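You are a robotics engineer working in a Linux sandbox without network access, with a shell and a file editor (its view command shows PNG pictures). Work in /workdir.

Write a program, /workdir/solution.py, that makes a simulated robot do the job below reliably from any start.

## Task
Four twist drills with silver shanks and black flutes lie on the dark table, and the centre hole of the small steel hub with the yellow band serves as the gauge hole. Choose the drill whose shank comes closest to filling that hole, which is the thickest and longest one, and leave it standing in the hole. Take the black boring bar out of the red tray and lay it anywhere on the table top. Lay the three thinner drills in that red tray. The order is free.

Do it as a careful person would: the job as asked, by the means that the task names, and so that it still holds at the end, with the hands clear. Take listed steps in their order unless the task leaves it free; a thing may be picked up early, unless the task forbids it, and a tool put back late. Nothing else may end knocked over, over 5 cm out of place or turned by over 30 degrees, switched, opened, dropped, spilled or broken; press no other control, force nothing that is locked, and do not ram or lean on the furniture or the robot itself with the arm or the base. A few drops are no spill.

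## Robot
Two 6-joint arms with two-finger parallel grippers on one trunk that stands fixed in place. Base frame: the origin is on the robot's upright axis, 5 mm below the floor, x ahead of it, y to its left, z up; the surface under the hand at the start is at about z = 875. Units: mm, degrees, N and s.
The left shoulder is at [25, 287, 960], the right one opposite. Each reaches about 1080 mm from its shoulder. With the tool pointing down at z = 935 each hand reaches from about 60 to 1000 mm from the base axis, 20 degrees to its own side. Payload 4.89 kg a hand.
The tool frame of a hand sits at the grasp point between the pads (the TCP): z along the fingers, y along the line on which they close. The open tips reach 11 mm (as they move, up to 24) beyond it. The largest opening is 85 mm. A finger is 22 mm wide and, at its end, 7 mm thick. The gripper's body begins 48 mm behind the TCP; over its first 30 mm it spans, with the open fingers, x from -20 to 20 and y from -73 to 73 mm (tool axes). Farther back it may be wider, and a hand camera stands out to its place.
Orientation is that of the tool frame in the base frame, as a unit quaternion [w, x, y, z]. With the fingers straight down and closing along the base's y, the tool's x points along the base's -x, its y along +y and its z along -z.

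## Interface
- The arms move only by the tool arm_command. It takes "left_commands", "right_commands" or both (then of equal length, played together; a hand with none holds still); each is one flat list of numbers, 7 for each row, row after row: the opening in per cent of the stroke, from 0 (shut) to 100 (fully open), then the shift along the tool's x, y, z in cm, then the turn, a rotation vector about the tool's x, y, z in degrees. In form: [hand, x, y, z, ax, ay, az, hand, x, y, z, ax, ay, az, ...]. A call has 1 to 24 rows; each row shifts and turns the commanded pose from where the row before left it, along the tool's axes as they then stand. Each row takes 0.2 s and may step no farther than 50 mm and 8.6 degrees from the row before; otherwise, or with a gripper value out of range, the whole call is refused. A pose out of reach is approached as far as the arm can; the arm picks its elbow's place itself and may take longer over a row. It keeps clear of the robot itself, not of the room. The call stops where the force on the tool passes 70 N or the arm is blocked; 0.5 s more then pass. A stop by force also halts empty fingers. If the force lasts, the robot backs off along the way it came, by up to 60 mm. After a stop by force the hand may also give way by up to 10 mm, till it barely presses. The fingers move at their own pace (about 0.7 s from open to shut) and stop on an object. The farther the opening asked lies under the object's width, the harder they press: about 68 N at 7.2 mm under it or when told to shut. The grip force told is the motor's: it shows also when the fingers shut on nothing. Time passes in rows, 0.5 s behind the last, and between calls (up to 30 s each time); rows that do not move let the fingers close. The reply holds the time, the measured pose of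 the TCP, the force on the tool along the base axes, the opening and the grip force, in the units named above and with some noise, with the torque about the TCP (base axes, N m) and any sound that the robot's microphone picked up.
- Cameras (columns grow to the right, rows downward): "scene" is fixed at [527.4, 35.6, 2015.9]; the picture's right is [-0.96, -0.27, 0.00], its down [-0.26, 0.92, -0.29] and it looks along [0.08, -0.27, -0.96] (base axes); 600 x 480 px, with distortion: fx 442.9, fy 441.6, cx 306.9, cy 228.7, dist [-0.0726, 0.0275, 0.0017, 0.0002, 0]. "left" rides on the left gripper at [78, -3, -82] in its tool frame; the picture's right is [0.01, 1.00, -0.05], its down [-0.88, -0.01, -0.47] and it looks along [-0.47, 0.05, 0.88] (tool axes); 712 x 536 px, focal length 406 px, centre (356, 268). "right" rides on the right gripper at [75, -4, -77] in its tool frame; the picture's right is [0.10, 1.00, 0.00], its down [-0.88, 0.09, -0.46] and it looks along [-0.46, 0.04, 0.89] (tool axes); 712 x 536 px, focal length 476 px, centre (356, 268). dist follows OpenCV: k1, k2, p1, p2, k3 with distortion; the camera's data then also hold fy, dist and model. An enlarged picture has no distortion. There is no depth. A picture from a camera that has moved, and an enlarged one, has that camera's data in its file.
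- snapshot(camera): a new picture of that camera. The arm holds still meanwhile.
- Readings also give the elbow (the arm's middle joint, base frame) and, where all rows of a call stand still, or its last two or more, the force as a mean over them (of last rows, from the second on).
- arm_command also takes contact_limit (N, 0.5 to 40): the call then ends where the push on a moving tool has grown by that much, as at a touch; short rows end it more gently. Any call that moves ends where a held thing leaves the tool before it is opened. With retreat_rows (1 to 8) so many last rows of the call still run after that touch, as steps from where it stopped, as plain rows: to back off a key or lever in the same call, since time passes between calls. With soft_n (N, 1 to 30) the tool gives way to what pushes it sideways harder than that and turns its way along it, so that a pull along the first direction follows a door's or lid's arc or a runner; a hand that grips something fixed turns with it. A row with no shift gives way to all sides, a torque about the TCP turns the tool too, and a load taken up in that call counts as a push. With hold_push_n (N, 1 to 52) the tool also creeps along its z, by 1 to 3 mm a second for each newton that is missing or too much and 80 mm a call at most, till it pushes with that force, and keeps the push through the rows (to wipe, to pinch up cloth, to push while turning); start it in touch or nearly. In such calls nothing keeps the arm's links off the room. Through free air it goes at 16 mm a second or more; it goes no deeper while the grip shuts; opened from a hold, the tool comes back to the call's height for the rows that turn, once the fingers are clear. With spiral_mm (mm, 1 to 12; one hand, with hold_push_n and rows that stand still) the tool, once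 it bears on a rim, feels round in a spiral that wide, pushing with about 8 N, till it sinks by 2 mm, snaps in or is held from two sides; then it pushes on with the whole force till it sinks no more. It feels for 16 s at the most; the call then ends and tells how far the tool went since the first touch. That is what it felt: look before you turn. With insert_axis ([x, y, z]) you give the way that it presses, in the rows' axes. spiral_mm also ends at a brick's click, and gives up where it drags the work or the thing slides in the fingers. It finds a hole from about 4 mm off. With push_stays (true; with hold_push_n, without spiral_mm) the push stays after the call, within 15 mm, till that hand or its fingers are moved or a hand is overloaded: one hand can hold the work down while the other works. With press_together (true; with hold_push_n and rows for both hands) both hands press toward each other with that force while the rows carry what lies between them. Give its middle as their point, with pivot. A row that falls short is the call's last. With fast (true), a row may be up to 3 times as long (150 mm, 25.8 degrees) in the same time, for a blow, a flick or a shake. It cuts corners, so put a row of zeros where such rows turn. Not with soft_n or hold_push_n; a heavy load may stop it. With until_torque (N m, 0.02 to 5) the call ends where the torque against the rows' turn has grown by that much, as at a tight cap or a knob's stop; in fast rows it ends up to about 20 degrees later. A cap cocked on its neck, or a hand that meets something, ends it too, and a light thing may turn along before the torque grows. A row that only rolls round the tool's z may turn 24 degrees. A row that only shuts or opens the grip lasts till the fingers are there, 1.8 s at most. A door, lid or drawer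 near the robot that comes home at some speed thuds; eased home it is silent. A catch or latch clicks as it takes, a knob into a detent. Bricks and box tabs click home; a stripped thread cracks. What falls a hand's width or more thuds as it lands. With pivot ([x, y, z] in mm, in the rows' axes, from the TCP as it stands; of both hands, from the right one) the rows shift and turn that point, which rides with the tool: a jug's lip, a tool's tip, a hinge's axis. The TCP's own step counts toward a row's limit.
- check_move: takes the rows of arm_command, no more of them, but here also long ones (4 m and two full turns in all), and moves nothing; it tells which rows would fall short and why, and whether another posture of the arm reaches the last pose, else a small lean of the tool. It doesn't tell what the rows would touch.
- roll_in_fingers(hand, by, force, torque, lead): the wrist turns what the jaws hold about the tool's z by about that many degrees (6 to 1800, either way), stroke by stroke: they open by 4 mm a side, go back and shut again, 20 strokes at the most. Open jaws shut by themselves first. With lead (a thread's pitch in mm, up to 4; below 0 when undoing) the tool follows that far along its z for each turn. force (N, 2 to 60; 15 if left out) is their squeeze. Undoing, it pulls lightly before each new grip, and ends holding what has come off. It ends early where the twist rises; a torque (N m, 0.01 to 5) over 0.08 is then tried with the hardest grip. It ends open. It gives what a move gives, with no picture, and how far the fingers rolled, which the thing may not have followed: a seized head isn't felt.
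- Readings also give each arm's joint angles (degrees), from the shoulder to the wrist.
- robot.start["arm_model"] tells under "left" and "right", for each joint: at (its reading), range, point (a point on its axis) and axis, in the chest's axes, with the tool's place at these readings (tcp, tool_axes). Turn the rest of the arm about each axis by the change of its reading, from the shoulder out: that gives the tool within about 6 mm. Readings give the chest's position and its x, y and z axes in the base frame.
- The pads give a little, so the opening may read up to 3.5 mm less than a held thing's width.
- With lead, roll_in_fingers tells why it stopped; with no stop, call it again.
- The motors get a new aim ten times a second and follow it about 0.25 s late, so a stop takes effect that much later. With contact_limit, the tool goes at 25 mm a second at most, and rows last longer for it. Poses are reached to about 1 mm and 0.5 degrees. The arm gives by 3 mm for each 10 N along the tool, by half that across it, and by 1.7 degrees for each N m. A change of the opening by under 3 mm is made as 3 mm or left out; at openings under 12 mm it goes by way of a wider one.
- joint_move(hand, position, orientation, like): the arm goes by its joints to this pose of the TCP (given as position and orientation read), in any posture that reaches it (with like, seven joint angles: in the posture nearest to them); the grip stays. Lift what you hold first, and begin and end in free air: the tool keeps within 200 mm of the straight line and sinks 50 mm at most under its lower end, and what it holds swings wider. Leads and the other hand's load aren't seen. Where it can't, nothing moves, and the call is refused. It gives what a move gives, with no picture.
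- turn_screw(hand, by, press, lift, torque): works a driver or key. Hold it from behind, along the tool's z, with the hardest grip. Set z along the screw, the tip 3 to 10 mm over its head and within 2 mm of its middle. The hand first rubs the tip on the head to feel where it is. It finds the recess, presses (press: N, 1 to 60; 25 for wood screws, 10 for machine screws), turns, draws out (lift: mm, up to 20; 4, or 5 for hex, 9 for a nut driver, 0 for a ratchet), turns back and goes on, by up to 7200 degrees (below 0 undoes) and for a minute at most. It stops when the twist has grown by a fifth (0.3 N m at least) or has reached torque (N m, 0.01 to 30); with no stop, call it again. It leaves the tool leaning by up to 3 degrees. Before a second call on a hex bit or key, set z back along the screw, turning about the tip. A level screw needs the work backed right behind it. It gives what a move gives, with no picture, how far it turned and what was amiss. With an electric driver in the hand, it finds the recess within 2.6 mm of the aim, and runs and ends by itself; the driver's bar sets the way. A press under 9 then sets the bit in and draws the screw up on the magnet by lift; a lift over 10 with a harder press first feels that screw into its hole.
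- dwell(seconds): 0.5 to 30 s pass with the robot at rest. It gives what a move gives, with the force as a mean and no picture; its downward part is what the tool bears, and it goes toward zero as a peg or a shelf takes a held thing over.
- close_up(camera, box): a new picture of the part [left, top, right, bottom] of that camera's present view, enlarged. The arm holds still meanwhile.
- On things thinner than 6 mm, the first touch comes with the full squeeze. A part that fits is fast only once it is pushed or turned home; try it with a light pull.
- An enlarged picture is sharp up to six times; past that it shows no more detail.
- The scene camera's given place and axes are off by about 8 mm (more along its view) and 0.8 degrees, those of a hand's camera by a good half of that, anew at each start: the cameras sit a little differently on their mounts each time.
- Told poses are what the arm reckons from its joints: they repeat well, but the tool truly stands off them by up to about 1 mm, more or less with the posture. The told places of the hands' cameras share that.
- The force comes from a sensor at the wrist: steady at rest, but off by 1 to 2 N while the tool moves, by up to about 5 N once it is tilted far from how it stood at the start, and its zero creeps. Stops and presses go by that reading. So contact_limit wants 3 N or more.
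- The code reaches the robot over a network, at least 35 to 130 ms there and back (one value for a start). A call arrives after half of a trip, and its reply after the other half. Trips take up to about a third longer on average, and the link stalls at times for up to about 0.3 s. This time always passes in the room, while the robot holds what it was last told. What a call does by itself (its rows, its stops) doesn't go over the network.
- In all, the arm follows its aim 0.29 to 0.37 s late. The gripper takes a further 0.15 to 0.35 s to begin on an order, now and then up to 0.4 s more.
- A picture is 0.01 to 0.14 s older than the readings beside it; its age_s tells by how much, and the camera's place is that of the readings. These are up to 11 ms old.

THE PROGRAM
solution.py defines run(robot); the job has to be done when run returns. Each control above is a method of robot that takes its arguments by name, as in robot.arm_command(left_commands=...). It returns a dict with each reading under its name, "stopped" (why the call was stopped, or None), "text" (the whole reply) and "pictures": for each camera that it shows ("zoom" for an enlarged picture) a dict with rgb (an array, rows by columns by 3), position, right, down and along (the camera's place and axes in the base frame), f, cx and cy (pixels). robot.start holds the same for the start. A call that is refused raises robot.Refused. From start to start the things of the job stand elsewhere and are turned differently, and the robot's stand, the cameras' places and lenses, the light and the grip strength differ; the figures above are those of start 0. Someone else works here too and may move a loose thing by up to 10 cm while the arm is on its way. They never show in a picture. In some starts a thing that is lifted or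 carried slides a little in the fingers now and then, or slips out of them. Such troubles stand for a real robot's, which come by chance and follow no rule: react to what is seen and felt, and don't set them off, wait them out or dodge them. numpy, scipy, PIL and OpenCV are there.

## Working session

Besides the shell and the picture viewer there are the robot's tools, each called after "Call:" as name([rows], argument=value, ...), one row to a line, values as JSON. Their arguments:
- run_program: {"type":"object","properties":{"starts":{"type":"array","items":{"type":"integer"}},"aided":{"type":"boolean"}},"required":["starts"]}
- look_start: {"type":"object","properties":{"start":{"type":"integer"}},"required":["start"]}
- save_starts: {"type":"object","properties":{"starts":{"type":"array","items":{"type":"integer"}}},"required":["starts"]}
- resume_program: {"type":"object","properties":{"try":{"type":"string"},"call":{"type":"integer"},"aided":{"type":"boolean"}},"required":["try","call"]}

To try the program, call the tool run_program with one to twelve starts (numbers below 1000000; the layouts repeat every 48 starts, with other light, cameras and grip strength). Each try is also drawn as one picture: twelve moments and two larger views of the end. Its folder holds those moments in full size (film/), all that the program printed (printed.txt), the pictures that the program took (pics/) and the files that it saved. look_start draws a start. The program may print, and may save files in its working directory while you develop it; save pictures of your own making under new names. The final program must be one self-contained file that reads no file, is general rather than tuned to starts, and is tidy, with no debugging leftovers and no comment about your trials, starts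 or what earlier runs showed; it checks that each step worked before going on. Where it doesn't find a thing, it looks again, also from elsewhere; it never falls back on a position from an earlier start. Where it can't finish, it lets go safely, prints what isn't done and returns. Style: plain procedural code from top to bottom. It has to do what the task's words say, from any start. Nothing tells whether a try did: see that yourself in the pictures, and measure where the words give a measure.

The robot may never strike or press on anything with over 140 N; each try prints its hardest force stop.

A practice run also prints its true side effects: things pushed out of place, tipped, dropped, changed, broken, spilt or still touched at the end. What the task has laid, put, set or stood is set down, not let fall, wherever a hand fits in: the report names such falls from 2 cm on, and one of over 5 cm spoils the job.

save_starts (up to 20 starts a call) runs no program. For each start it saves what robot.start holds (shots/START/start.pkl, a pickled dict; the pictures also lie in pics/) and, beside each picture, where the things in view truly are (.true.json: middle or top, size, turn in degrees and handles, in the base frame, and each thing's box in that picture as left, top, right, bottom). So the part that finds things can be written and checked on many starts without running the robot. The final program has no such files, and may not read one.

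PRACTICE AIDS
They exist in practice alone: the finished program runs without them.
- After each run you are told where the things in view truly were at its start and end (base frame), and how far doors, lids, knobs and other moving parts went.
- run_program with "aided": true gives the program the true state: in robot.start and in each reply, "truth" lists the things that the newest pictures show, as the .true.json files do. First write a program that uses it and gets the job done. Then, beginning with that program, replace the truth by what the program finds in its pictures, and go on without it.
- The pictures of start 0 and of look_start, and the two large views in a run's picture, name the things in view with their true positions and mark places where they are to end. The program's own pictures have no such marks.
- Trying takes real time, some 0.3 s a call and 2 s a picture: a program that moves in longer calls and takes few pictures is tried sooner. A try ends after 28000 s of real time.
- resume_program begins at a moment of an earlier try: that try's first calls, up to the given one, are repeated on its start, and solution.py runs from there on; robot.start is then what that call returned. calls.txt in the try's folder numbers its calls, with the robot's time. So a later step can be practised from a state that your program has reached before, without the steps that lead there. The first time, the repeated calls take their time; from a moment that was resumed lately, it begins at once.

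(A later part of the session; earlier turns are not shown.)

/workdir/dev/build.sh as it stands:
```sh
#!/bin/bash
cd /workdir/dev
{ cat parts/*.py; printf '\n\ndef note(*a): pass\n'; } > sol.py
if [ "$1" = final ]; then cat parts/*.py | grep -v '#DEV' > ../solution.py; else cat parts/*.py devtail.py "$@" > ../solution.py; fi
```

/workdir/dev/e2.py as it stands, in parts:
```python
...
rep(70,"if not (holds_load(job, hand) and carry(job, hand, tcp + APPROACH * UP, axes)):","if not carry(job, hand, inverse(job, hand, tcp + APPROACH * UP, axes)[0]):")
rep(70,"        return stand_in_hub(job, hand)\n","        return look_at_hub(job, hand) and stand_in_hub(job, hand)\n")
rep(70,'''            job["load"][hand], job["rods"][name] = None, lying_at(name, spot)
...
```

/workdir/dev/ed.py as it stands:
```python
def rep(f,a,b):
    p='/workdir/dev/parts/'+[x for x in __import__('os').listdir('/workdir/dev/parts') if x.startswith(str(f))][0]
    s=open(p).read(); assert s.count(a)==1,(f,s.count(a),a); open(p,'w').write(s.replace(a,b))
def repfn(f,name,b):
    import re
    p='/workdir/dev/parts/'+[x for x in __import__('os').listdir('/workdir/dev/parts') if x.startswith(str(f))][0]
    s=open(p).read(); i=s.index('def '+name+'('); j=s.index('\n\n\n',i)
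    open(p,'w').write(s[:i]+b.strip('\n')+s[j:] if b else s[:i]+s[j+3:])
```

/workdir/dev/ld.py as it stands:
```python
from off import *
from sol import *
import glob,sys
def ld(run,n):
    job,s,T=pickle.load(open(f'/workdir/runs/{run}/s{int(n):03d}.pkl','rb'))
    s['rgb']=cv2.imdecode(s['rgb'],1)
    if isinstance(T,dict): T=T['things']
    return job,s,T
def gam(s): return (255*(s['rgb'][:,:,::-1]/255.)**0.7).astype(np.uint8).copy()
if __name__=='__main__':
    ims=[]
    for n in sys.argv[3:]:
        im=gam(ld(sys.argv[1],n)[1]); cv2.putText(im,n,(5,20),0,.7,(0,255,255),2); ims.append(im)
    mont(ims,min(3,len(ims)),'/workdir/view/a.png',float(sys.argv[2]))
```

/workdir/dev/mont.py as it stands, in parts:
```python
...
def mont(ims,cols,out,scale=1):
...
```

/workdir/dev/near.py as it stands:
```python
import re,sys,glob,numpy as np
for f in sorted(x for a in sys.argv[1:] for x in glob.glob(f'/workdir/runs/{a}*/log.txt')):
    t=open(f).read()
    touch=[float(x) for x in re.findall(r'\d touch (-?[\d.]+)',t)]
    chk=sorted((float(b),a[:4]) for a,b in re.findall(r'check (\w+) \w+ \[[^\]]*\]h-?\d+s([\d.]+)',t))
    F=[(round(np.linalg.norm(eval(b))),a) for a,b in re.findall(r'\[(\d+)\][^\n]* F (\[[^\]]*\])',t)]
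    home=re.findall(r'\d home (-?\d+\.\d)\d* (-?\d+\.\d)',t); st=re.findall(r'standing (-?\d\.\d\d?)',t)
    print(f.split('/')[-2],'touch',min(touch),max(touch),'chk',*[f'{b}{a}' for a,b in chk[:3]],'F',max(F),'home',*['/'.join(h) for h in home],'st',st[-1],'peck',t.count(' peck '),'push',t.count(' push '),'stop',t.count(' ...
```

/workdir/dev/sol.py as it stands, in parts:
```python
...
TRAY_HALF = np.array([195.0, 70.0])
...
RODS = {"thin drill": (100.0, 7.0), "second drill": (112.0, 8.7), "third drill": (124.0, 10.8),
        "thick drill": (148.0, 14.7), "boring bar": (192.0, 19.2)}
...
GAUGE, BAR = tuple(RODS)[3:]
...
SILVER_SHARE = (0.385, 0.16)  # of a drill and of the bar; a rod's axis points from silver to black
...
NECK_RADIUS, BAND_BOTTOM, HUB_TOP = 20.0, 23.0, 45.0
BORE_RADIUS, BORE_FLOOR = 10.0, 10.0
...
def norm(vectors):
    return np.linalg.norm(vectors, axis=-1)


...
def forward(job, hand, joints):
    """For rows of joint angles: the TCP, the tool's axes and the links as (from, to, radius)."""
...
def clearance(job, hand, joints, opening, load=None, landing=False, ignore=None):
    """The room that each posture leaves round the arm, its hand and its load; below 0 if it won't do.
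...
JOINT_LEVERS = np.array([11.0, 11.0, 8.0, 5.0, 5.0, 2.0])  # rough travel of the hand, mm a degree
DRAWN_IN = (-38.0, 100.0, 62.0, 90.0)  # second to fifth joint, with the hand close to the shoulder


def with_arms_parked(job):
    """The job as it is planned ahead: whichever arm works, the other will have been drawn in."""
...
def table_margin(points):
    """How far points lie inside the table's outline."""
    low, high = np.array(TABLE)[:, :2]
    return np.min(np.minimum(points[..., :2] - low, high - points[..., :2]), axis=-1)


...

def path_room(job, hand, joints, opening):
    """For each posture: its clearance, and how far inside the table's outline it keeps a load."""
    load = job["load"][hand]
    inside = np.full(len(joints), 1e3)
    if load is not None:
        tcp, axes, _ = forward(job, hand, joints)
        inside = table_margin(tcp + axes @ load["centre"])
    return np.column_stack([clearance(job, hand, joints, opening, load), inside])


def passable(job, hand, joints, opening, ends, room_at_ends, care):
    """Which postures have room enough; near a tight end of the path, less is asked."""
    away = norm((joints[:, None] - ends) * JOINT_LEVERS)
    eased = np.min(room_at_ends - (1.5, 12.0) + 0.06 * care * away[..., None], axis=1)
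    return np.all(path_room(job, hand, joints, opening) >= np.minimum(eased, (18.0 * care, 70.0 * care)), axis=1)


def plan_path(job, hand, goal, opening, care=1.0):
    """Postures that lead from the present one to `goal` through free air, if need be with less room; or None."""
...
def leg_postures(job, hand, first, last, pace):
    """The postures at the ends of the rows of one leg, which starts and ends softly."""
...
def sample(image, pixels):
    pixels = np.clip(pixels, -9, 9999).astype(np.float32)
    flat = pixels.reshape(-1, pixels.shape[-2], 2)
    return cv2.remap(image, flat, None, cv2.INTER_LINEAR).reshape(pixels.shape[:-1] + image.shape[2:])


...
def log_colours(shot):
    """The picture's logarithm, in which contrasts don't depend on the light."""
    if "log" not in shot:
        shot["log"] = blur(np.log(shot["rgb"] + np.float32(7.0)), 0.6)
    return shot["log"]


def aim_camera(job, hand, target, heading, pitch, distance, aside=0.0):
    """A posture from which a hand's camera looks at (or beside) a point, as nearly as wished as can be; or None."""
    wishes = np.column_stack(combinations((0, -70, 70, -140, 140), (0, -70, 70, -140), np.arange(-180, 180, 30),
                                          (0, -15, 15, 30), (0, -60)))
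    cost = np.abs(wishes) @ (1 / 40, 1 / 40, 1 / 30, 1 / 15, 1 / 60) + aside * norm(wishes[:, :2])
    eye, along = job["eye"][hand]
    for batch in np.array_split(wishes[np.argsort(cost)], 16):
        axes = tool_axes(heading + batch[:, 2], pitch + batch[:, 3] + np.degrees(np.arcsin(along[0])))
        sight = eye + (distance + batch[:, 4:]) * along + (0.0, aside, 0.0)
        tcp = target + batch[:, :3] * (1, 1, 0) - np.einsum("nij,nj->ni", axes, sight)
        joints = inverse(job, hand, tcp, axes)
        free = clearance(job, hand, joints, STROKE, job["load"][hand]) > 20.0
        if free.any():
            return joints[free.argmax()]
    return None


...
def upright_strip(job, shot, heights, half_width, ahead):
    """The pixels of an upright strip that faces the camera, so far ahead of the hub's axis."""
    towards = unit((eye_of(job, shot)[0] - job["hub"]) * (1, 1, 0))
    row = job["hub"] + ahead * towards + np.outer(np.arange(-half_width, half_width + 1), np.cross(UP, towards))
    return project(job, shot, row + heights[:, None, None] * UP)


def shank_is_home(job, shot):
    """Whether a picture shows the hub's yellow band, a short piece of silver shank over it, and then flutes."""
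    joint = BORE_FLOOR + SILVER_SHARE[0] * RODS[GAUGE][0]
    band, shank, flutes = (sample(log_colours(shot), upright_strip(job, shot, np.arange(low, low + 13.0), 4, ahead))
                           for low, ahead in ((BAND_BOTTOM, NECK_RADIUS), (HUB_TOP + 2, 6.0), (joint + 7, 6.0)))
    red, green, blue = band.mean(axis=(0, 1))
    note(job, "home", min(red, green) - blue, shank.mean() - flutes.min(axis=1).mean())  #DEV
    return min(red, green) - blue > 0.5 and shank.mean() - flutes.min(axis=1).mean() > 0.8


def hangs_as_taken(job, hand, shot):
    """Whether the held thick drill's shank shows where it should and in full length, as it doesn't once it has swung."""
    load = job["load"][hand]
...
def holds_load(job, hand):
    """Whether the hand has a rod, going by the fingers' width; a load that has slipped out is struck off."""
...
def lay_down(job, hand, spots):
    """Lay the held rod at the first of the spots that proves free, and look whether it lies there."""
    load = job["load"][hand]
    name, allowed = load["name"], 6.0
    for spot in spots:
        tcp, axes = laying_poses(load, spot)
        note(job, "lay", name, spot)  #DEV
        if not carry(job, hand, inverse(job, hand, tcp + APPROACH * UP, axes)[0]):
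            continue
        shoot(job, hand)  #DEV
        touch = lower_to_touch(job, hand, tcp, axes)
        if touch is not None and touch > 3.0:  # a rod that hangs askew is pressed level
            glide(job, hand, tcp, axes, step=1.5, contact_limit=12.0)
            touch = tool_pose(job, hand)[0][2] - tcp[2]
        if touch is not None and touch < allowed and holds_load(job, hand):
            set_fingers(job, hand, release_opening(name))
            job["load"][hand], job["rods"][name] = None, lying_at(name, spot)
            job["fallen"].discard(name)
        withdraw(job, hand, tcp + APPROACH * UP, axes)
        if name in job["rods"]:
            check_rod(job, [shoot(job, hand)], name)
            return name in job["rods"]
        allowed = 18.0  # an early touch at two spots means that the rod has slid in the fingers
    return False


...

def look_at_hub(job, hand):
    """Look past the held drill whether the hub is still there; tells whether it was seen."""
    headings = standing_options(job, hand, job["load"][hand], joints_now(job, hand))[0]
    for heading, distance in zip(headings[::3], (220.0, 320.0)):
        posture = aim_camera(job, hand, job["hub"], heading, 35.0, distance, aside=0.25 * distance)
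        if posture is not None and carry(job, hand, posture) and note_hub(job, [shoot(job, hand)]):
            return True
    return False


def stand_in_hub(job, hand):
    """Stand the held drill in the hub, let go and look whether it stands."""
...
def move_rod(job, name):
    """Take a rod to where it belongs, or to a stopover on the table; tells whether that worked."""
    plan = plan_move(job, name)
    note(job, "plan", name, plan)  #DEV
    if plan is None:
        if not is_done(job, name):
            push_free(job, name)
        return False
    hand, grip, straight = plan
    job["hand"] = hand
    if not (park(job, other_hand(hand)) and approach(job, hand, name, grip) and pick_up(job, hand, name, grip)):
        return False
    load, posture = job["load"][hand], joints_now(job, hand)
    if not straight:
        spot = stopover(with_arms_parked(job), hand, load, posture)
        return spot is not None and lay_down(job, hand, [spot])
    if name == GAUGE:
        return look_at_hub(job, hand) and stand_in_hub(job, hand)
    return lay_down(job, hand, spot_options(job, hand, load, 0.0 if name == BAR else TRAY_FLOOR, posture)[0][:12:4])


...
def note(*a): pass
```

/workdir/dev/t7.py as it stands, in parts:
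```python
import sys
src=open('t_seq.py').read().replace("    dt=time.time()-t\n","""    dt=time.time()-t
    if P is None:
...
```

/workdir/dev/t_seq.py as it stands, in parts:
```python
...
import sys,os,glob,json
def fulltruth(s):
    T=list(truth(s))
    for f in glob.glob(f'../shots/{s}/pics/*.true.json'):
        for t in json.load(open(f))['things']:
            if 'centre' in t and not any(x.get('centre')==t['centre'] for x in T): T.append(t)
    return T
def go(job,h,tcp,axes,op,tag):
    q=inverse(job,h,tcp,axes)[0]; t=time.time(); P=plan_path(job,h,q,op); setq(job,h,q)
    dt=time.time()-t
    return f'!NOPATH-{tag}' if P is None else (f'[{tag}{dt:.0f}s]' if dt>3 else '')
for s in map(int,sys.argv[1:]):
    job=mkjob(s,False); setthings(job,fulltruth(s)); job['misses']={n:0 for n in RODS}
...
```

```bash
cd /workdir/dev; grep -B5 -A9 'touch 39' ../runs/019_start83/log.txt | cut -c1-140; grep -B4 -A2 'touch 7.9' ../runs/019_start84/log.txt | cut -c1-140
python3 - <<'E'
s=open('t_seq.py').read()
s=s.replace("    dt=time.time()-t\n","""    dt=time.time()-t
    if tag=='b': CASES.append((s,copy.deepcopy(J0),h,q,op))
""").replace("t=time.time(); P=plan","J0=dict(job,reading={k:v for k,v in job['reading'].items() if k!='pictures'}); t=time.time(); P=plan").replace("def fulltruth","import copy\nCASES=[]\ndef fulltruth")
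s+="pickle.dump(CASES,open(f'carry_{sys.argv[1]}.pkl','wb'))\n"
open('t_seq.py','w').write(s)
E
(OMP_NUM_THREADS=1 python3 t_seq.py $(seq 0 23) > seqa.txt & OMP_NUM_THREADS=1 python3 t_seq.py $(seq 24 47) > seqb.txt; wait); grep -c '' seq?.txt; grep '!' seq?.txt
cat > t_carry.py <<'E'
from off import *
from sol import *
R=[];N=[]
for s,job,h,q,op in pickle.load(open('carry_0.pkl','rb'))+pickle.load(open('carry_24.pkl','rb')):
    t=time.time(); P=plan_path(job,h,q,op); t=time.time()-t; L=job['load'][h]
    if P is None: print('nopath',s); continue
    Q=np.vstack([leg_postures(job,h,a,b,.8) for a,b in itertools.pairwise(P)]); tcp,axes,_=forward(job,h,Q); c=tcp+axes@L['centre']
    m=table_margin(c); over=np.all(abs(c[:,:2])<TRAY_HALF,axis=1); z=c[:,2]-85*over
    risk=np.mean(np.exp(-np.maximum(m,0)/(0.45*z+10))*np.where(over&(z<100),.2,1))
    R.append([len(Q)*.2,c[:,2].max(),m.min(),risk,t]); N.append((s,L['name'][:4],h[0],c[0].round().astype(int).tolist(),c[-1].round().astype(int).tolist()))
R=np.array(R); print('time maxz minmargin risk cpu'); print(np.percentile(R,[0,10,50,90,97,100],axis=0).round(2),R.mean(0).round(3))
for k in np.argsort(-R[:,3])[:10]: print(*N[k],R[k].round(2))
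E
python3 t_carry.py
```

```text
[53] 122.3     right 6  [  16.82 -172.76   86.12] F [0.4, 0.0, -0.9] w 8.4  
[53] 122.3 lay thin drill [-50. -26.  85. 180.]
[54] 126.1     right 15  [-52.95 -25.46 164.62] F [0.2, -0.3, -0.4] w 8.4  
[55] 126.1 shot right twis100[-49. -25. 144.]y179t0 INHAND[-0.3  0.3  0.9] h8.0
[56] 127.5     right 11 {'contact_limit': 8.0} [-53.16 -25.81 149.42] F [0.9, 0.1, 0.7] w 0.0 stopped in row 4 (right hand): the held thing 
[56] 127.5 touch 39.16
[57] 130.9     right 14 {'contact_limit': 12.0} [-52.81 -26.03 128.32] F [0.4, -0.2, 0.5] w 0.0  
[58] 134.6     right 13 {'contact_limit': 12.0} [-52.95 -26.02 115.82] F [0.6, 0.4, 1.2] w 0.0 stopped in row 13 (right hand): the force on 
[59] 136.3     right 5  [-54.15 -25.94 165.32] F [0.3, -0.2, 0.0] w 0.0  
[59] 136.3 lay thin drill [-50. -12.  85. 200.]
[59] 136.3 lay thin drill [-25. -12.  85. 180.]
[60] 139.6     right 13  [-133.36 -354.58  245.22] F [-0.2, 0.6, 0.3] w 0.0  
[61] 141.7     right 2  [-133.36 -354.44  245.22] F [0.0, 0.9, 0.4] w 84.7  
[62] 141.7 shot right twis100[-49. -22.  89.]y-180t60
[63] 144.1     right 8  [ -36.51 -249.81  199.92] F [0.8, -0.3, -0.4] w 84.7  
[34] 83.2 lay boring bar [ 120. -330.    0.  150.]
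[35] 88.1     left 20  [ 105.65 -321.93   81.55] F [0.7, -0.2, -3.6] w 19.1  
[36] 88.1 shot left bori192[ 123. -332.   57.]y-30t3 INHAND[ 3.2 -1.6 -6.8] h28.0 carr1980[ 284. -192.   22.]y63t0
[37] 91.7     left 11 {'contact_limit': 8.0} [ 105.45 -321.57   35.15] F [-0.1, -0.4, -0.8] w 19.1 stopped in row 11 (left hand): the force 
[37] 91.7 touch 7.98
[38] 93.9     left 6 {'contact_limit': 12.0} [ 105.1  -321.49   33.75] F [0.4, 0.1, -0.2] w 19.1 stopped in row 6 (left hand): the force on 
[39] 95.7     left 5  [ 107.34 -322.27   81.55] F [0.2, -0.4, -3.6] w 19.1  
seqa.txt:24
seqb.txt:24
time maxz minmargin risk cpu
[[1.00e+000 6.24e+001 1.29e+001 0.00e+000 1.00e-002]
 [3.20e+000 1.44e+002 5.28e+001 3.00e-002 1.00e-002]
 [5.00e+000 1.55e+002 9.80e+001 7.00e-002 3.00e-002]
 [7.80e+000 2.17e+002 1.26e+002 1.80e-001 1.40e-001]
 [1.08e+001 2.75e+002 2.02e+002 3.30e-001 3.40e-001]
 [1.26e+001 3.93e+002 2.52e+002 2.27e+303 3.19e+000]] [5.41e+000 1.76e+002 9.49e+001 9.23e+300 8.70e-002]
12 thin l [-33, -70, 62] [-50, -12, 143] [1.22e+001 1.74e+002 1.12e+002 2.27e+303 2.10e-001]
33 thin r [-19, -69, 51] [25, -26, 143] [5.00e+00 1.48e+02 1.26e+02 6.05e+11 3.00e-02]
43 thin r [-26, -60, 44] [-50, 16, 143] [     5.8     183.52     84.   811098.32      0.04]
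31 thic r [57, -423, 57] [-56, -412, 155] [  6.6  176.72  51.04   0.41   0.07]
10 thir l [-209, -144, 64] [50, -12, 145] [  3.4  156.63  12.92   0.38   0.04]
17 thir l [-194, -225, 70] [-100, 2, 145] [  4.2  145.4   27.18   0.35   0.02]
22 thir r [-193, -202, 65] [-100, 2, 145] [  7.4  205.4   29.5    0.34   0.03]
8 thir r [-163, -287, 65] [-100, 2, 145] [  9.2  275.4   57.79   0.33   0.04]
45 thic r [211, -269, 62] [7, -435, 155] [  5.8  225.    39.5    0.32   0.02]
29 thic r [265, -343, 59] [190, -400, 155] [  7.6  155.    74.     0.31   0.03]
```

```bash
cd /workdir/dev; sed -i 's/z=c\[:,2\]-85\*over/over\&=c[:,2]>85; z=c[:,2]-85*over/' t_carry.py; python3 t_carry.py | head -7; python3 - <<'E'
from ed import *
repfn(20,'path_room','''
def path_room(job, hand, joints, opening):
    """For each posture: its clearance, and how far it keeps a load inside the table's outline and under a ceiling."""
    load = job["load"][hand]
    room = np.full((len(joints), 3), 1e3)
    room[:, 0] = clearance(job, hand, joints, opening, load)
    if load is not None:
        tcp, axes, _ = forward(job, hand, joints)
        centres = tcp + axes @ load["centre"]
        room[:, 1], room[:, 2] = table_margin(centres), CEILING - centres[:, 2]
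    return room
''')
rep(20,'''room_at_ends - (1.5, 12.0) + 0.06''','''room_at_ends - (1.5, 12.0, 30.0) + 0.06''')
rep(20,'''np.minimum(eased, (18.0 * care, 70.0 * care))''','''np.minimum(eased, care * ROOM_WANTED)''')
rep(20,'''close to the shoulder
''','''close to the shoulder
CEILING = 560.0
ROOM_WANTED = np.array([18.0, 90.0, 360.0])  # round the arm, from a load to the table's edge, and to the ceiling
''')
E
./build.sh; python3 t_carry.py
```

```text
time maxz minmargin risk cpu
[[  1.    62.35  12.92   0.     0.01]
 [  3.2  144.35  52.82   0.03   0.01]
 [  5.   155.    98.     0.07   0.03]
 [  7.8  217.28 126.     0.17   0.14]
 [ 10.78 275.03 202.37   0.29   0.33]
 [ 12.6  393.23 252.     0.41   3.23]] [  5.41 176.1   94.89   0.09   0.09]Traceback (most recent call last):
  File "/workdir/dev/t_carry.py", line 5, in <module>
    t=time.time(); P=plan_path(job,h,q,op); t=time.time()-t; L=job['load'][h]
                     ~~~~~~~~~^^^^^^^^^^^^
  File "/workdir/dev/sol.py", line 376, in plan_path
    terms = (opening, ends, np.maximum(path_room(job, hand, ends, opening), (-60.0, -1e3)), care)
                            ~~~~~~~~~~^^^^^^^^^^^^^^^^^^^^^^^^^^^^^^^^^^^^^^^^^^^^^^^^^^^^
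ValueError: operands could not be broadcast together with shapes (2,3) (2,) 
```

```bash
cd /workdir/dev; python3 - <<'E'
from ed import *
rep(20,'(-60.0, -1e3)','(-60.0, -1e3, -1e3)')
E
./build.sh; python3 t_carry.py
```

```text
time maxz minmargin risk cpu
[[  1.    62.35  12.92   0.     0.01]
 [  3.2  143.76  52.92   0.02   0.01]
 [  5.   152.24  98.     0.06   0.04]
 [  7.9  183.51 126.     0.15   0.13]
 [ 10.4  193.91 202.37   0.26   0.53]
 [ 13.   213.73 252.     0.41   3.05]] [  5.45 154.07  94.85   0.07   0.09]
31 thic r [57, -423, 57] [-56, -412, 155] [  6.6  176.72  51.04   0.41   0.07]
10 thir l [-209, -144, 64] [50, -12, 145] [  3.4  156.63  12.92   0.38   0.04]
17 thir l [-194, -225, 70] [-100, 2, 145] [  4.2  145.4   27.18   0.35   0.02]
9 thic r [209, -343, 54] [70, -436, 155] [  8.   155.    38.31   0.29   0.02]
8 thir r [-163, -288, 70] [-100, 2, 145] [ 10.2  151.57  56.82   0.28   0.04]
0 thir r [-172, -170, 72] [-100, 2, 145] [  6.4  147.99  50.04   0.28   0.02]
22 thir r [-192, -203, 65] [-100, 2, 145] [  7.8  150.55  29.63   0.27   0.06]
13 thic l [117, -297, 51] [-97, -343, 155] [  9.   155.    67.76   0.26   3.05]
40 thic l [-44, -373, 56] [136, -413, 155] [  5.8  155.    61.35   0.26   0.01]
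13 thir l [-168, -135, 68] [-100, 2, 145] [  3.2  145.4   53.45   0.25   0.04]
```

```bash
cd /workdir/dev; cat > t20.py <<'E'
from ld import *
import re
ims=[]
for run in ('019_start72','019_start83','019_start88'):
    L=open(f'/workdir/runs/{run}/log.txt').read()
    for key in ('hangs','home'):
        job,s,T=ld(run,re.findall(r'\[(\d+)\] [\d.]+ '+key,L)[-1]); ims.append(gam(s))
mont(ims[::2]+ims[1::2],3,'/workdir/view/a.png',.5)
E
python3 t20.py
```

```text
(no output)
```

View /workdir/view/a.png

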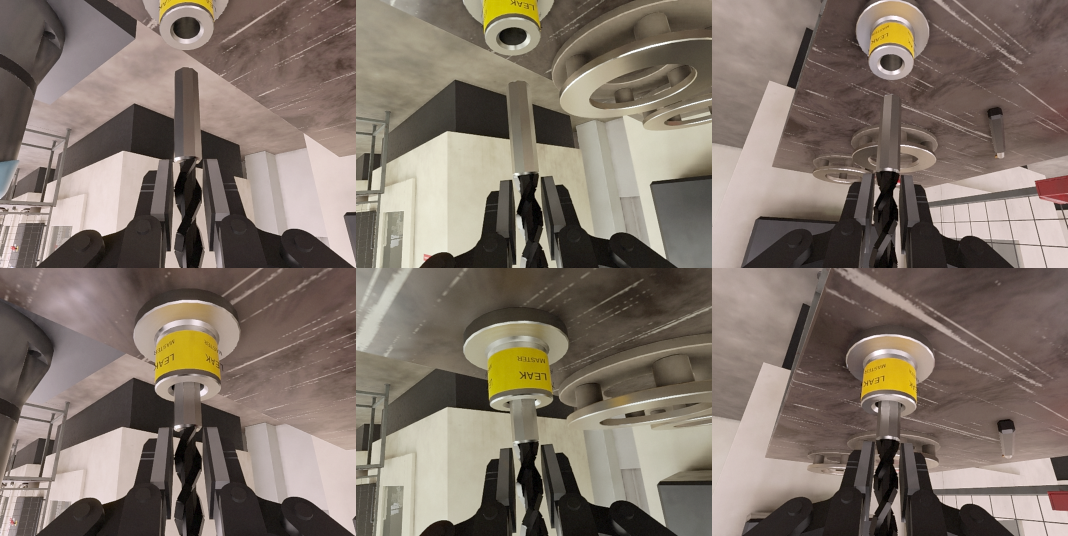

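```bash
cd /workdir/dev; python3 - <<'E'
from ed import *
repfn(55,'shank_is_home','''
def shank_is_home(job, shot):
    """Whether a picture shows the hub's yellow band in its place, a short piece of silver shank over it, and flutes."""
    joint = BORE_FLOOR + SILVER_SHARE[0] * RODS[GAUGE][0]
    band, shank, flutes = (sample(log_colours(shot), upright_strip(job, shot, np.arange(low, low + 13.0), half, ahead))
                           for low, half, ahead in ((BAND_BOTTOM + 3, 28, NECK_RADIUS), (HUB_TOP + 2, 4, 6.0),
                                                    (joint + 7, 4, 6.0)))
    yellow = np.mean(band[..., :2].min(axis=2) - band[..., 2], axis=0)
    banded = min(yellow[16:24].mean(), yellow[-24:-16].mean()) - max(yellow[:5].mean(), yellow[-5:].mean())
    note(job, "home", banded, shank.mean() - flutes.min(axis=1).mean())  #DEV
    return banded > 0.4 and shank.mean() - flutes.min(axis=1).mean() > 0.8
''')
repfn(70,'look_at_hub','')
rep(70,'return look_at_hub(job, hand) and stand_in_hub(job, hand)','return stand_in_hub(job, hand)')
rep(70,'if touch is not None and touch > 3.0:  #','if touch is not None and touch > 3.0 and holds_load(job, hand):  #')
rep(40,'pitch, distance, aside=0.0):','pitch, distance):')
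rep(40,'looks at (or beside) a point','looks at a point')
rep(40,' + aside * norm(wishes[:, :2])','')
rep(40,' + (0.0, aside, 0.0)','')
E
./build.sh; cat > t19.py <<'E'
from ld import *
import re,sol
out=[]; sol.note=lambda j,*a: out.append(a); o=[]
for d in sorted(x for a in sys.argv[1:] for x in glob.glob(f'/workdir/runs/{a}*')):
    run=d.split('/')[-1]; L=open(d+'/log.txt').read()
    if ' home ' not in L: continue
    job,s,T=ld(run,re.findall(r'\[(\d+)\] [\d.]+ home',L)[-1]); shank_is_home(job,s); o.append(f"{out[-1][1]:.1f}({run[9:]})")
print(*sorted(o))
E
python3 t19.py 014 017 018 019
```

```text
0.7(80) 1.2(68) 1.3(62) 1.3(64) 1.3(65) 1.3(7) 1.4(76) 1.4(86) 1.4(87) 1.5(70) 1.5(94) 1.6(6) 1.6(63) 1.6(67) 1.6(78) 1.7(57) 1.7(79) 1.8(58) 1.9(71) 1.9(72) 1.9(77) 1.9(81) 2.0(59) 2.1(60) 2.1(74) 2.1(83) 2.1(85) 2.1(88) 2.2(56) 2.2(73) 2.2(82) 2.3(69) 2.4(13)
```

Call:
run_program(starts=[89,92,93,95,132,97,98,99], aided=true)

```text
start 89: the program ran to its end; ended at 278 s after 126 calls; force stops 0; side effects: none; picture: runs/020_start89/film.png
truly, at the start (base frame, mm): boring bar middle [698.0, 219.0, 975.0], turned -44.0 degrees; bay 7 table top [773.0, -212.0, 880.0], turned -132.0 degrees; twist drill middle [482.0, 91.0, 885.0], turned 75.0 degrees; red tool tray top [757.0, 166.0, 965.0], turned -42.0 degrees; twist drill middle [558.0, 55.0, 885.0], turned -146.0 degrees; twist drill middle [654.0, 137.0, 884.0], turned 75.0 degrees; twist drill middle [631.0, -28.0, 887.0], turned -45.0 degrees; hub bore top [591.0, -203.0, 890.0], turned 54.0 degrees; leak master hub middle [591.0, -203.0, 902.0], turned 32.0 degrees; red tool tray middle [757.0, 166.0, 975.0], turned -42.0 degrees; carrier casting middle [765.0, -353.0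, 900.0], turned -26.0 degrees; job card middle [737.0, 293.0, 1430.0], turned -42.0 degrees
truly, at the end (base frame, mm): boring bar middle [862.0, -104.0, 890.0], turned -42.0 degrees; bay 7 table top [773.0, -212.0, 880.0], turned -132.0 degrees; twist drill middle [832.0, 100.0, 970.0], turned 177.0 degrees; red tool tray top [757.0, 166.0, 965.0], turned -42.0 degrees; twist drill middle [794.0, 133.0, 970.0], turned 177.0 degrees; twist drill middle [705.0, 211.0, 969.0], turned 97.0 degrees; twist drill middle [590.0, -203.0, 964.0], turned -9.0 degrees; hub bore top [591.0, -203.0, 890.0], turned 54.0 degrees
The job is done.
t 278 real 408 [0, 0, 0, 0, 0]

start 92: the program ran to its end; ended at 270 s after 126 calls; force stops 0; side effects: none; picture: runs/020_start92/film.png
truly, at the start (base frame, mm): boring bar middle [773.0, 148.0, 970.0], turned -50.0 degrees; bay 7 table top [807.0, -289.0, 875.0], turned -138.0 degrees; twist drill middle [604.0, -23.0, 881.0], turned 6.0 degrees; red tool tray top [827.0, 88.0, 960.0], turned -48.0 degrees; twist drill middle [702.0, -57.0, 880.0], turned -144.0 degrees; twist drill middle [815.0, -20.0, 879.0], turned 170.0 degrees; twist drill middle [737.0, -164.0, 883.0], turned -148.0 degrees; hub bore top [763.0, -291.0, 885.0], turned 67.0 degrees; leak master hub middle [763.0, -291.0, 898.0], turned 45.0 degrees; job card middle [820.0, 217.0, 1425.0], turned -48.0 degrees; carrier casting middle [898.0, -423.0, 896.0], turned -5.0 degrees; red tool tray middle [827.0, 88.0, 970.0], turned -48.0 degrees
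truly, at the end (base frame, mm): boring bar middle [482.0, -140.0, 885.0], turned -47.0 degrees; bay 7 table top [807.0, -289.0, 875.0], turned -138.0 degrees; twist drill middle [757.0, 164.0, 966.0], turned -8.0 degrees; red tool tray top [829.0, 89.0, 960.0], turned -47.0 degrees; twist drill middle [793.0, 128.0, 965.0], turned 172.0 degrees; twist drill middle [831.0, 61.0, 964.0], turned 147.0 degrees; twist drill middle [762.0, -289.0, 959.0], turned 127.0 degrees
The job is done.
t 270 real 391 [0, 0, 0, 0, 0]

start 93: the program ran to its end; ended at 316 s after 148 calls; force stops 0; side effects: none; picture: runs/020_start93/film.png
truly, at the start (base frame, mm): boring bar middle [701.0, 189.0, 961.0], turned -43.0 degrees; bay 7 table top [786.0, -241.0, 866.0], turned -131.0 degrees; twist drill middle [464.0, -87.0, 872.0], turned -126.0 degrees; red tool tray top [761.0, 137.0, 951.0], turned -41.0 degrees; twist drill middle [638.0, 33.0, 871.0], turned 73.0 degrees; twist drill middle [705.0, -37.0, 870.0], turned 45.0 degrees; twist drill middle [727.0, -188.0, 873.0], turned -39.0 degrees; hub bore top [483.0, -197.0, 876.0], turned -113.0 degrees; red tool tray middle [761.0, 137.0, 961.0], turned -41.0 degrees; leak master hub middle [483.0, -197.0, 889.0], turned -135.0 degrees; job card middle [738.0, 264.0, 1416.0], turned -41.0 degrees; carrier casting middle [838.0, -361.0, 889.0], turned 12.0 degrees
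truly, at the end (base frame, mm): boring bar middle [506.0, 70.0, 876.0], turned -131.0 degrees; bay 7 table top [786.0, -241.0, 866.0], turned -131.0 degrees; twist drill middle [743.0, 154.0, 957.0], turned 179.0 degrees; red tool tray top [762.0, 137.0, 951.0], turned -40.0 degrees; twist drill middle [782.0, 122.0, 956.0], turned -1.0 degrees; twist drill middle [694.0, 176.0, 955.0], turned -2.0 degrees; twist drill middle [482.0, -194.0, 950.0], turned 24.0 degrees; hub bore top [483.0, -196.0, 876.0], turned -113.0 degrees; leak master hub middle [483.0, -196.0, 889.0], turned -135.0 degrees
The job is done.
t 316 real 469 [0, 0, 0, 1, 0]

start 95: the program ran to its end; ended at 276 s after 130 calls; force stops 0; side effects: none; picture: runs/020_start95/film.png
truly, at the start (base frame, mm): boring bar middle [689.0, 207.0, 957.0], turned -41.0 degrees; bay 7 table top [785.0, -220.0, 863.0], turned -129.0 degrees; twist drill middle [537.0, 142.0, 868.0], turned -113.0 degrees; red tool tray top [751.0, 156.0, 948.0], turned -39.0 degrees; twist drill middle [605.0, 109.0, 867.0], turned -122.0 degrees; twist drill middle [680.0, 106.0, 866.0], turned -73.0 degrees; twist drill middle [706.0, -102.0, 870.0], turned -149.0 degrees; hub bore top [549.0, -170.0, 873.0], turned 53.0 degrees; leak master hub middle [549.0, -170.0, 885.0], turned 31.0 degrees; job card middle [725.0, 283.0, 1413.0], turned -39.0 degrees; red tool tray middle [751.0, 156.0, 958.0], turned -39.0 degrees
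truly, at the end (base frame, mm): boring bar middle [520.0, -30.0, 872.0], turned -9.0 degrees; bay 7 table top [785.0, -220.0, 863.0], turned -129.0 degrees; twist drill middle [698.0, 164.0, 953.0], turned -59.0 degrees; red tool tray top [751.0, 156.0, 948.0], turned -39.0 degrees; twist drill middle [791.0, 125.0, 952.0], turned -80.0 degrees; twist drill middle [723.0, 199.0, 951.0], turned -59.0 degrees; twist drill middle [550.0, -170.0, 947.0], turned 170.0 degrees; hub bore top [549.0, -170.0, 873.0], turned 53.0 degrees
The job is done.
t 276 real 401 [0, 0, 0, 0, 0]

start 132: the program ran to its end; ended at 962 s after 418 calls; force stops 1, the hardest at 70 N; side effects: red tray7 was pushed out of place; twist drill was dropped, not set down; twist drill was let fall 10 cm into its place; picture: runs/020_start132/film.png
truly, at the start (base frame, mm): boring bar middle [720.0, 192.0, 964.0], turned -45.0 degrees; bay 7 table top [789.0, -241.0, 870.0], turned -133.0 degrees; twist drill middle [577.0, 168.0, 875.0], turned -143.0 degrees; red tool tray top [778.0, 137.0, 955.0], turned -43.0 degrees; twist drill middle [660.0, 126.0, 874.0], turned -157.0 degrees; twist drill middle [698.0, 97.0, 874.0], turned -146.0 degrees; twist drill middle [715.0, -26.0, 877.0], turned 130.0 degrees; hub bore top [486.0, -131.0, 880.0], turned 146.0 degrees; leak master hub middle [486.0, -131.0, 892.0], turned 123.0 degrees; job card middle [760.0, 265.0, 1420.0], turned -43.0 degrees; carrier casting middle [855.0, -198.0, 892.0], turned 20.0 degrees; red tool tray middle [778.0, 137.0, 965.0], turned -43.0 degrees
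truly, at the end (base frame, mm): boring bar middle [644.0, -192.0, 880.0], turned -73.0 degrees; bay 7 table top [789.0, -241.0, 870.0], turned -133.0 degrees; red tool tray top [945.0, -10.0, 928.0], turned -43.0 degrees; twist drill middle [1043.0, -125.0, 889.0], turned -166.0 degrees; twist drill middle [1067.0, -108.0, 887.0], turned -164.0 degrees; twist drill middle [487.0, -131.0, 954.0], turned -51.0 degrees; hub bore top [486.0, -131.0, 880.0], turned 146.0 degrees
The left arm was stopped in row 13 (left hand): the held thing left the tool.
The second drill has slipped out of the fingers.
The right arm was stopped in row 24 (right hand): the force on the tool passed its limit at 70 N (the readings are from after the stop).
Not in its place: thin drill, second drill, third drill
t 962 real 1237 [9, 8, 10, 0, 0]

start 97: the program ran to its end; ended at 313 s after 150 calls; force stops 0; side effects: none; picture: runs/020_start97/film.png
truly, at the start (base frame, mm): boring bar middle [783.0, 135.0, 973.0], turned -50.0 degrees; bay 7 table top [811.0, -302.0, 878.0], turned -138.0 degrees; twist drill middle [582.0, 36.0, 883.0], turned 34.0 degrees; red tool tray top [836.0, 75.0, 963.0], turned -48.0 degrees; twist drill middle [703.0, 84.0, 883.0], turned 39.0 degrees; twist drill middle [737.0, 54.0, 882.0], turned 47.0 degrees; twist drill middle [645.0, -122.0, 885.0], turned -77.0 degrees; hub bore top [834.0, -117.0, 888.0], turned -145.0 degrees; red tool tray middle [836.0, 75.0, 973.0], turned -48.0 degrees; job card middle [831.0, 204.0, 1428.0], turned -48.0 degrees
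truly, at the end (base frame, mm): boring bar middle [489.0, -151.0, 888.0], turned -49.0 degrees; bay 7 table top [811.0, -302.0, 878.0], turned -138.0 degrees; twist drill middle [822.0, 134.0, 968.0], turned -28.0 degrees; red tool tray top [837.0, 75.0, 963.0], turned -48.0 degrees; twist drill middle [793.0, 105.0, 968.0], turned -28.0 degrees; twist drill middle [868.0, 39.0, 967.0], turned -9.0 degrees; twist drill middle [833.0, -116.0, 962.0], turned -110.0 degrees; hub bore top [834.0, -117.0, 888.0], turned -145.0 degrees
The job is done.
t 313 real 463 [0, 0, 1, 0, 0]

start 98: the program ran to its end; ended at 264 s after 126 calls; force stops 0; side effects: none; picture: runs/020_start98/film.png
truly, at the start (base frame, mm): boring bar middle [693.0, 244.0, 968.0], turned -46.0 degrees; bay 7 table top [757.0, -190.0, 874.0], turned -134.0 degrees; twist drill middle [513.0, 124.0, 879.0], turned -165.0 degrees; red tool tray top [751.0, 189.0, 959.0], turned -44.0 degrees; twist drill middle [649.0, 203.0, 878.0], turned -137.0 degrees; twist drill middle [652.0, 129.0, 877.0], turned -124.0 degrees; twist drill middle [736.0, -17.0, 881.0], turned -103.0 degrees; hub bore top [506.0, -122.0, 884.0], turned 11.0 degrees; leak master hub middle [506.0, -122.0, 896.0], turned -11.0 degrees; red tool tray middle [751.0, 189.0, 969.0], turned -44.0 degrees; carrier casting middle [853.0, -130.0, 893.0], turned -94.0 degrees; job card middle [735.0, 316.0, 1424.0], turned -44.0 degrees
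truly, at the end (base frame, mm): boring bar middle [680.0, -313.0, 884.0], turned -44.0 degrees; bay 7 table top [757.0, -190.0, 874.0], turned -134.0 degrees; twist drill middle [695.0, 242.0, 964.0], turned 176.0 degrees; red tool tray top [751.0, 189.0, 959.0], turned -43.0 degrees; twist drill middle [784.0, 156.0, 963.0], turned 176.0 degrees; twist drill middle [731.0, 206.0, 962.0], turned 177.0 degrees; twist drill middle [507.0, -123.0, 958.0], turned 15.0 degrees; hub bore top [506.0, -122.0, 884.0], turned 11.0 degrees
The job is done.
t 264 real 396 [0, 0, 0, 0, 0]

start 99: the program ran to its end; ended at 368 s after 169 calls; force stops 0; side effects: none; picture: runs/020_start99/film.png
truly, at the start (base frame, mm): boring bar middle [817.0, 209.0, 961.0], turned -41.0 degrees; bay 7 table top [918.0, -217.0, 867.0], turned -129.0 degrees; twist drill middle [658.0, 62.0, 872.0], turned 88.0 degrees; red tool tray top [879.0, 159.0, 952.0], turned -39.0 degrees; twist drill middle [727.0, 132.0, 871.0], turned 153.0 degrees; twist drill middle [882.0, -11.0, 870.0], turned 103.0 degrees; twist drill middle [869.0, -172.0, 874.0], turned 115.0 degrees; hub bore top [728.0, -204.0, 877.0], turned 50.0 degrees; leak master hub middle [728.0, -204.0, 889.0], turned 28.0 degrees; red tool tray middle [879.0, 159.0, 962.0], turned -39.0 degrees; job card middle [852.0, 285.0, 1417.0], turned -39.0 degrees
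truly, at the end (base frame, mm): boring bar middle [656.0, -87.0, 876.0], turned -9.0 degrees; bay 7 table top [918.0, -217.0, 867.0], turned -129.0 degrees; twist drill middle [865.0, 151.0, 957.0], turned 1.0 degrees; red tool tray top [880.0, 160.0, 952.0], turned -38.0 degrees; twist drill middle [842.0, 192.0, 956.0], turned 161.0 degrees; twist drill middle [920.0, 129.0, 955.0], turned 1.0 degrees; twist drill middle [727.0, -203.0, 951.0], turned 155.0 degrees; hub bore top [728.0, -204.0, 877.0], turned 50.0 degrees
The right arm was stopped in row 14 (right hand): the held thing left the tool.
The third drill has slipped out of the fingers.
The job is done.
t 368 real 516 [0, 1, 1, 0, 0]
```

```bash
cd /workdir/dev; python3 near.py 020; grep -v 'check\|^ \[\|standing\|seek' ../runs/020_start132/log.txt | grep -B22 -A4 'passed its limit' | cut -c1-190
```

```text
020_start132 touch -1.44 15.42 chk thir0.17 thin0.21 thir0.22 F (18, '109') home 1.5/2.1 st 0.94 peck 2 push 1 stop 0 stock 23
020_start89 touch -3.95 0.87 chk bori0.63 thic0.68 thin0.69 F (5, '37') home 1.4/2.1 st 1.0 peck 1 push 0 stop 0 stock 2
020_start92 touch -0.75 -0.25 chk seco0.7 thin0.72 bori0.79 F (6, '102') home 2.3/2.5 st 0.7 peck 1 push 0 stop 0 stock 2
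020_start93 touch -0.69 0.32 chk bori0.56 bori0.61 thic0.67 F (6, '35') home 1.1/2.3 st 0.96 peck 1 push 0 stop 0 stock 3
020_start95 touch -1.46 0.08 chk thir0.63 thin0.67 thir0.71 F (5, '111') home 1.6/2.5 st 1.0 peck 2 push 0 stop 0 stock 2
020_start97 touch -3.98 4.67 chk thin0.62 thic0.76 bori0.8 F (6, '35') home 2.0/2.1 st 0.87 peck 1 push 0 stop 0 stock 3
020_start98 touch -1.07 -0.32 chk bori0.46 thir0.76 thin0.77 F (6, '36') home 1.3/2.3 st 0.97 peck 1 push 0 stop 0 stock 2
020_start99 touch -0.4 2.25 chk seco0.1 thin0.59 bori0.68 F (5, '36') home 1.5/2.5 st 0.98 peck 1 push 0 stop 0 stock 4
[348] 790.2     right 9  [  95.63 -241.91  186.53] F [1.1, -0.2, -0.3] w 85.1  
[349] 790.2 shot right
[350] 793.9     right 14  [ 171.22 -311.02  247.33] F [0.2, -0.1, -0.1] w 85.1  
[351] 793.9 shot right
[351] 793.9 stock [array([ 279., -194.,    0.])] [ -32.5 -394.5    0. ] {'thic': '[ -32.5 -394.5   84. ]h0s0.00', 'thin': '[399.3  11.6   3.5]h72s0.43', 'bori': '[ 121.8 -331.     9.6]h149s0
[352] 801.4     right 19  [ -29.43 -701.6   366.83] F [0.7, 0.0, 0.0] w 85.1  
[353] 805.2     left 15  [-137.57 -332.37  246.13] F [-0.5, -0.2, 1.3] w 84.7  
[354] 805.2 shot left
[355] 807.9     left 9  [ -73.42 -281.79  195.23] F [-0.1, 0.1, 0.6] w 84.7  
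[356] 807.9 shot left
[357] 811.8     left 15  [ -88.59 -251.63  179.33] F [0.2, -0.5, 1.1] w 84.7  
[358] 811.8 shot left
[359] 814.2     left 8  [ -25.53 -103.02  245.33] F [-0.2, -0.3, 0.4] w 84.7  
[360] 814.2 shot left
[361] 816.9     left 9  [  62.11 -261.98  178.53] F [0.7, 0.4, 0.4] w 84.7  
[362] 816.9 shot left
[363] 820.4     left 13  [ 176.54 -349.69  188.33] F [-0.1, 0.0, 0.3] w 84.7  
[364] 820.4 shot left
[364] 820.4 stock [array([ 279., -194.,    0.])] [ -32.5 -394.5    0. ] {'thic': '[ -32.5 -394.5   84. ]h0s0.00', 'bori': '[ 120.9 -330.5    9.6]h150s0.75', 'thir': '[272.5  -9.    5.4]h-33s
[364] 820.4 plan third drill None
[364] 820.4 push third drill ('right', array([259.97, -37.63,  26.44]), array([298.1 ,  21.07,  26.44])) [-0.13  0.63 -0.77]
[365] 835.5     left 24  [-515.34 -180.9   368.23] F [0.5, -0.8, 0.7] w 84.7  
[366] 841.0     right 24  [271.27 -78.78  88.53] F [1.1, -3.0, 1.3] w 9.5 stopped in row 24 (right hand): the force on the tool passed its limit at 70 N (the readings are from after the stop
[367] 845.4     right 18  [ -49.73 -380.74  243.43] F [1.2, 0.0, -0.3] w 0.0  
[368] 847.7     right 2  [ -49.54 -381.25  243.33] F [0.4, 0.3, 0.4] w 85.1  
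[369] 847.7 shot right twis112[371. -11.  18.]y-123t16 twis100[377.  18.  16.]y-121t16
[370] 850.3     right 8  [ -91.53 -267.09  201.43] F [0.6, -0.7, -0.3] w 85.1  
```

View /workdir/runs/020_start132/film.png

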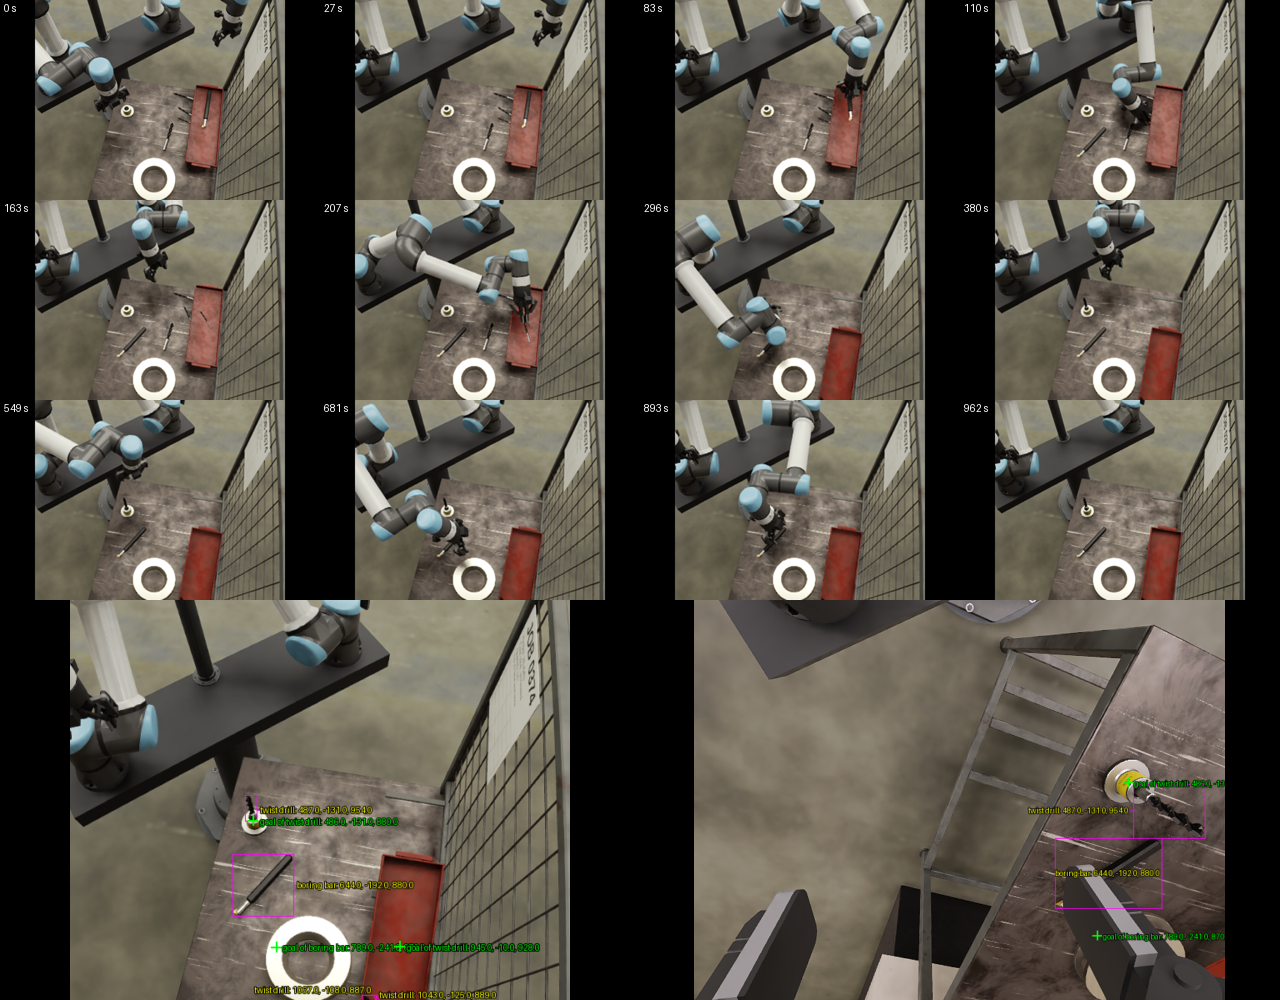

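```bash
cd /workdir/dev; grep -v '^ \[\|standing\|seek' ../runs/020_start132/log.txt | sed -n '/^\[85\]/,/^\[118\]/p' | cut -c1-150 | sed "s/{'contact_limit': //; s/stopped in row.*/STOP/"
```

```text
[85] 190.7     right 6 8.0} [-128.55 -119.71   46.53] F [0.2, 0.8, -1.4] w 27.7  
[86] 192.7     right 6 8.0} [-111.55 -108.77   27.83] F [0.3, 0.8, -1.4] w 27.7  
[87] 195.4     right 13 5.0} [-111.76 -108.69   22.43] F [1.2, 0.7, -0.6] w 27.7 STOP
[87] 195.4 touch -1.35
[88] 196.4     right 1  [-112.89 -108.79   23.23] F [0.3, 0.5, -1.6] w 27.7  
[89] 198.4     right 2  [-112.89 -108.79   23.23] F [0.3, 0.5, -1.9] w 10.3  
[89] 198.4 width second drill 10.3
[90] 199.8     right 3  [-111.63 -109.26   29.63] F [-0.7, 0.2, -3.8] w 10.3  
[91] 201.7     right 6  [-147.91 -131.22   64.73] F [0.0, -0.3, -2.5] w 10.3  
[91] 201.7 lay second drill [ 50.   2.  85. 200.]
[92] 207.2     right 23  [ -1.9  -16.95 165.03] F [-0.8, -0.2, -2.7] w 10.3  
[93] 207.2 shot right twis112[ 51.   2. 145.]y-160t0 INHAND[ 0.6 -0.2 -0.1] h9.0
[94] 210.3     right 11 8.0} [ -1.54 -16.75 114.03] F [-0.2, 0.0, -3.7] w 10.3  
[95] 212.8     right 13 5.0} [ -1.76 -16.82 109.63] F [0.7, -0.6, -2.4] w 10.3 STOP
[95] 212.8 touch -0.33
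[96] 214.4     right 2  [ -0.76 -16.57 109.93] F [-0.3, -0.4, -2.0] w 21.7  
[97] 216.3     right 6  [ -1.82 -16.46 165.03] F [-0.1, -0.2, -3.4] w 21.7  
[98] 216.3 shot right twis112[50.  3. 88.]y-159t0
[98] 216.3 check second drill [50.   2.  89.4]h-159s0.92 [50.   2.  89.4]h-160s0.00
[98] 216.3 plan third drill ('right', array([-24.8, 180. ,  30. ,   0. ]), True)
[99] 220.9     right 15  [ -57.2  -131.08  121.13] F [0.7, -0.6, -1.6] w 29.6  
[100] 224.5     right 14  [-171.53 -122.76   80.93] F [0.8, 0.4, -0.7] w 29.6  
[101] 224.5 shot right
[101] 224.5 check third drill [-169.8 -112.     5.4]h-100s0.95 [-170.1 -114.     5.4]h-98s0.84
[102] 226.9     right 7 8.0} [-168.52 -105.04   54.93] F [0.8, 0.7, -0.9] w 29.6  
[103] 228.9     right 6 8.0} [-166.19  -93.02   30.03] F [1.0, 1.0, -0.2] w 29.6  
[104] 231.5     right 12 5.0} [-166.26  -93.09   24.63] F [1.0, 0.6, 1.1] w 29.6 STOP
[104] 231.5 touch -1.41
[105] 232.4     right 1  [-166.59  -92.16   25.73] F [0.2, 0.2, -0.5] w 29.6  
[106] 234.4     right 2  [-166.59  -92.16   25.83] F [0.5, 0.6, 0.2] w 12.9  
[106] 234.4 width third drill 12.9
[107] 235.8     right 3  [-166.05  -93.16   32.03] F [0.5, 0.8, -2.1] w 12.9  
[108] 237.8     right 6  [-171.88 -120.63   79.43] F [1.5, 1.7, -1.9] w 12.9  
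[108] 237.8 lay third drill [-75.   2.  85. 220.]
[109] 243.4     right 24  [-61.71   9.3  168.73] F [-15.9, -9.0, -1.8] w 12.9  
[110] 243.4 shot right twis124[-16.  42. 145.]y-145t3 INHAND[61.4 45.  -2. ] h17.0 twis112[357. -16.  23.]y-126t22 twis100[363.  13.  19.]y-123t22 red
[111] 246.3     right 11 8.0} [-58.56  14.43 127.93] F [-3.2, -2.9, -3.8] w 12.9 STOP
[111] 246.3 touch 15.42
[112] 249.2     right 11 12.0} [-59.73  13.34 116.63] F [-6.9, -7.9, 0.3] w 12.5  
[113] 251.8     right 2  [-59.74  13.06 114.83] F [0.3, 0.5, -2.1] w 23.6  
[114] 253.9     right 6  [-59.58  17.72 166.33] F [0.0, 0.6, -1.3] w 23.6  
[115] 253.9 shot right twis124[40. 77.  4.]y161t120 twis112[372. -20.  19.]y-127t16 twis100[378.   9.  16.]y-124t16 red 414[227.   3.  67.]y-2t16
[115] 253.9 plan thick drill ('right', array([  2.,   0., -40.,   0.]), True)
[116] 259.4     right 20  [ -12.33 -204.66  239.03] F [0.8, -0.6, -1.9] w 33.1  
[117] 264.0     right 19  [  16.35 -156.82   74.33] F [-0.3, -0.5, -1.3] w 33.4  
[118] 264.0 shot right
```

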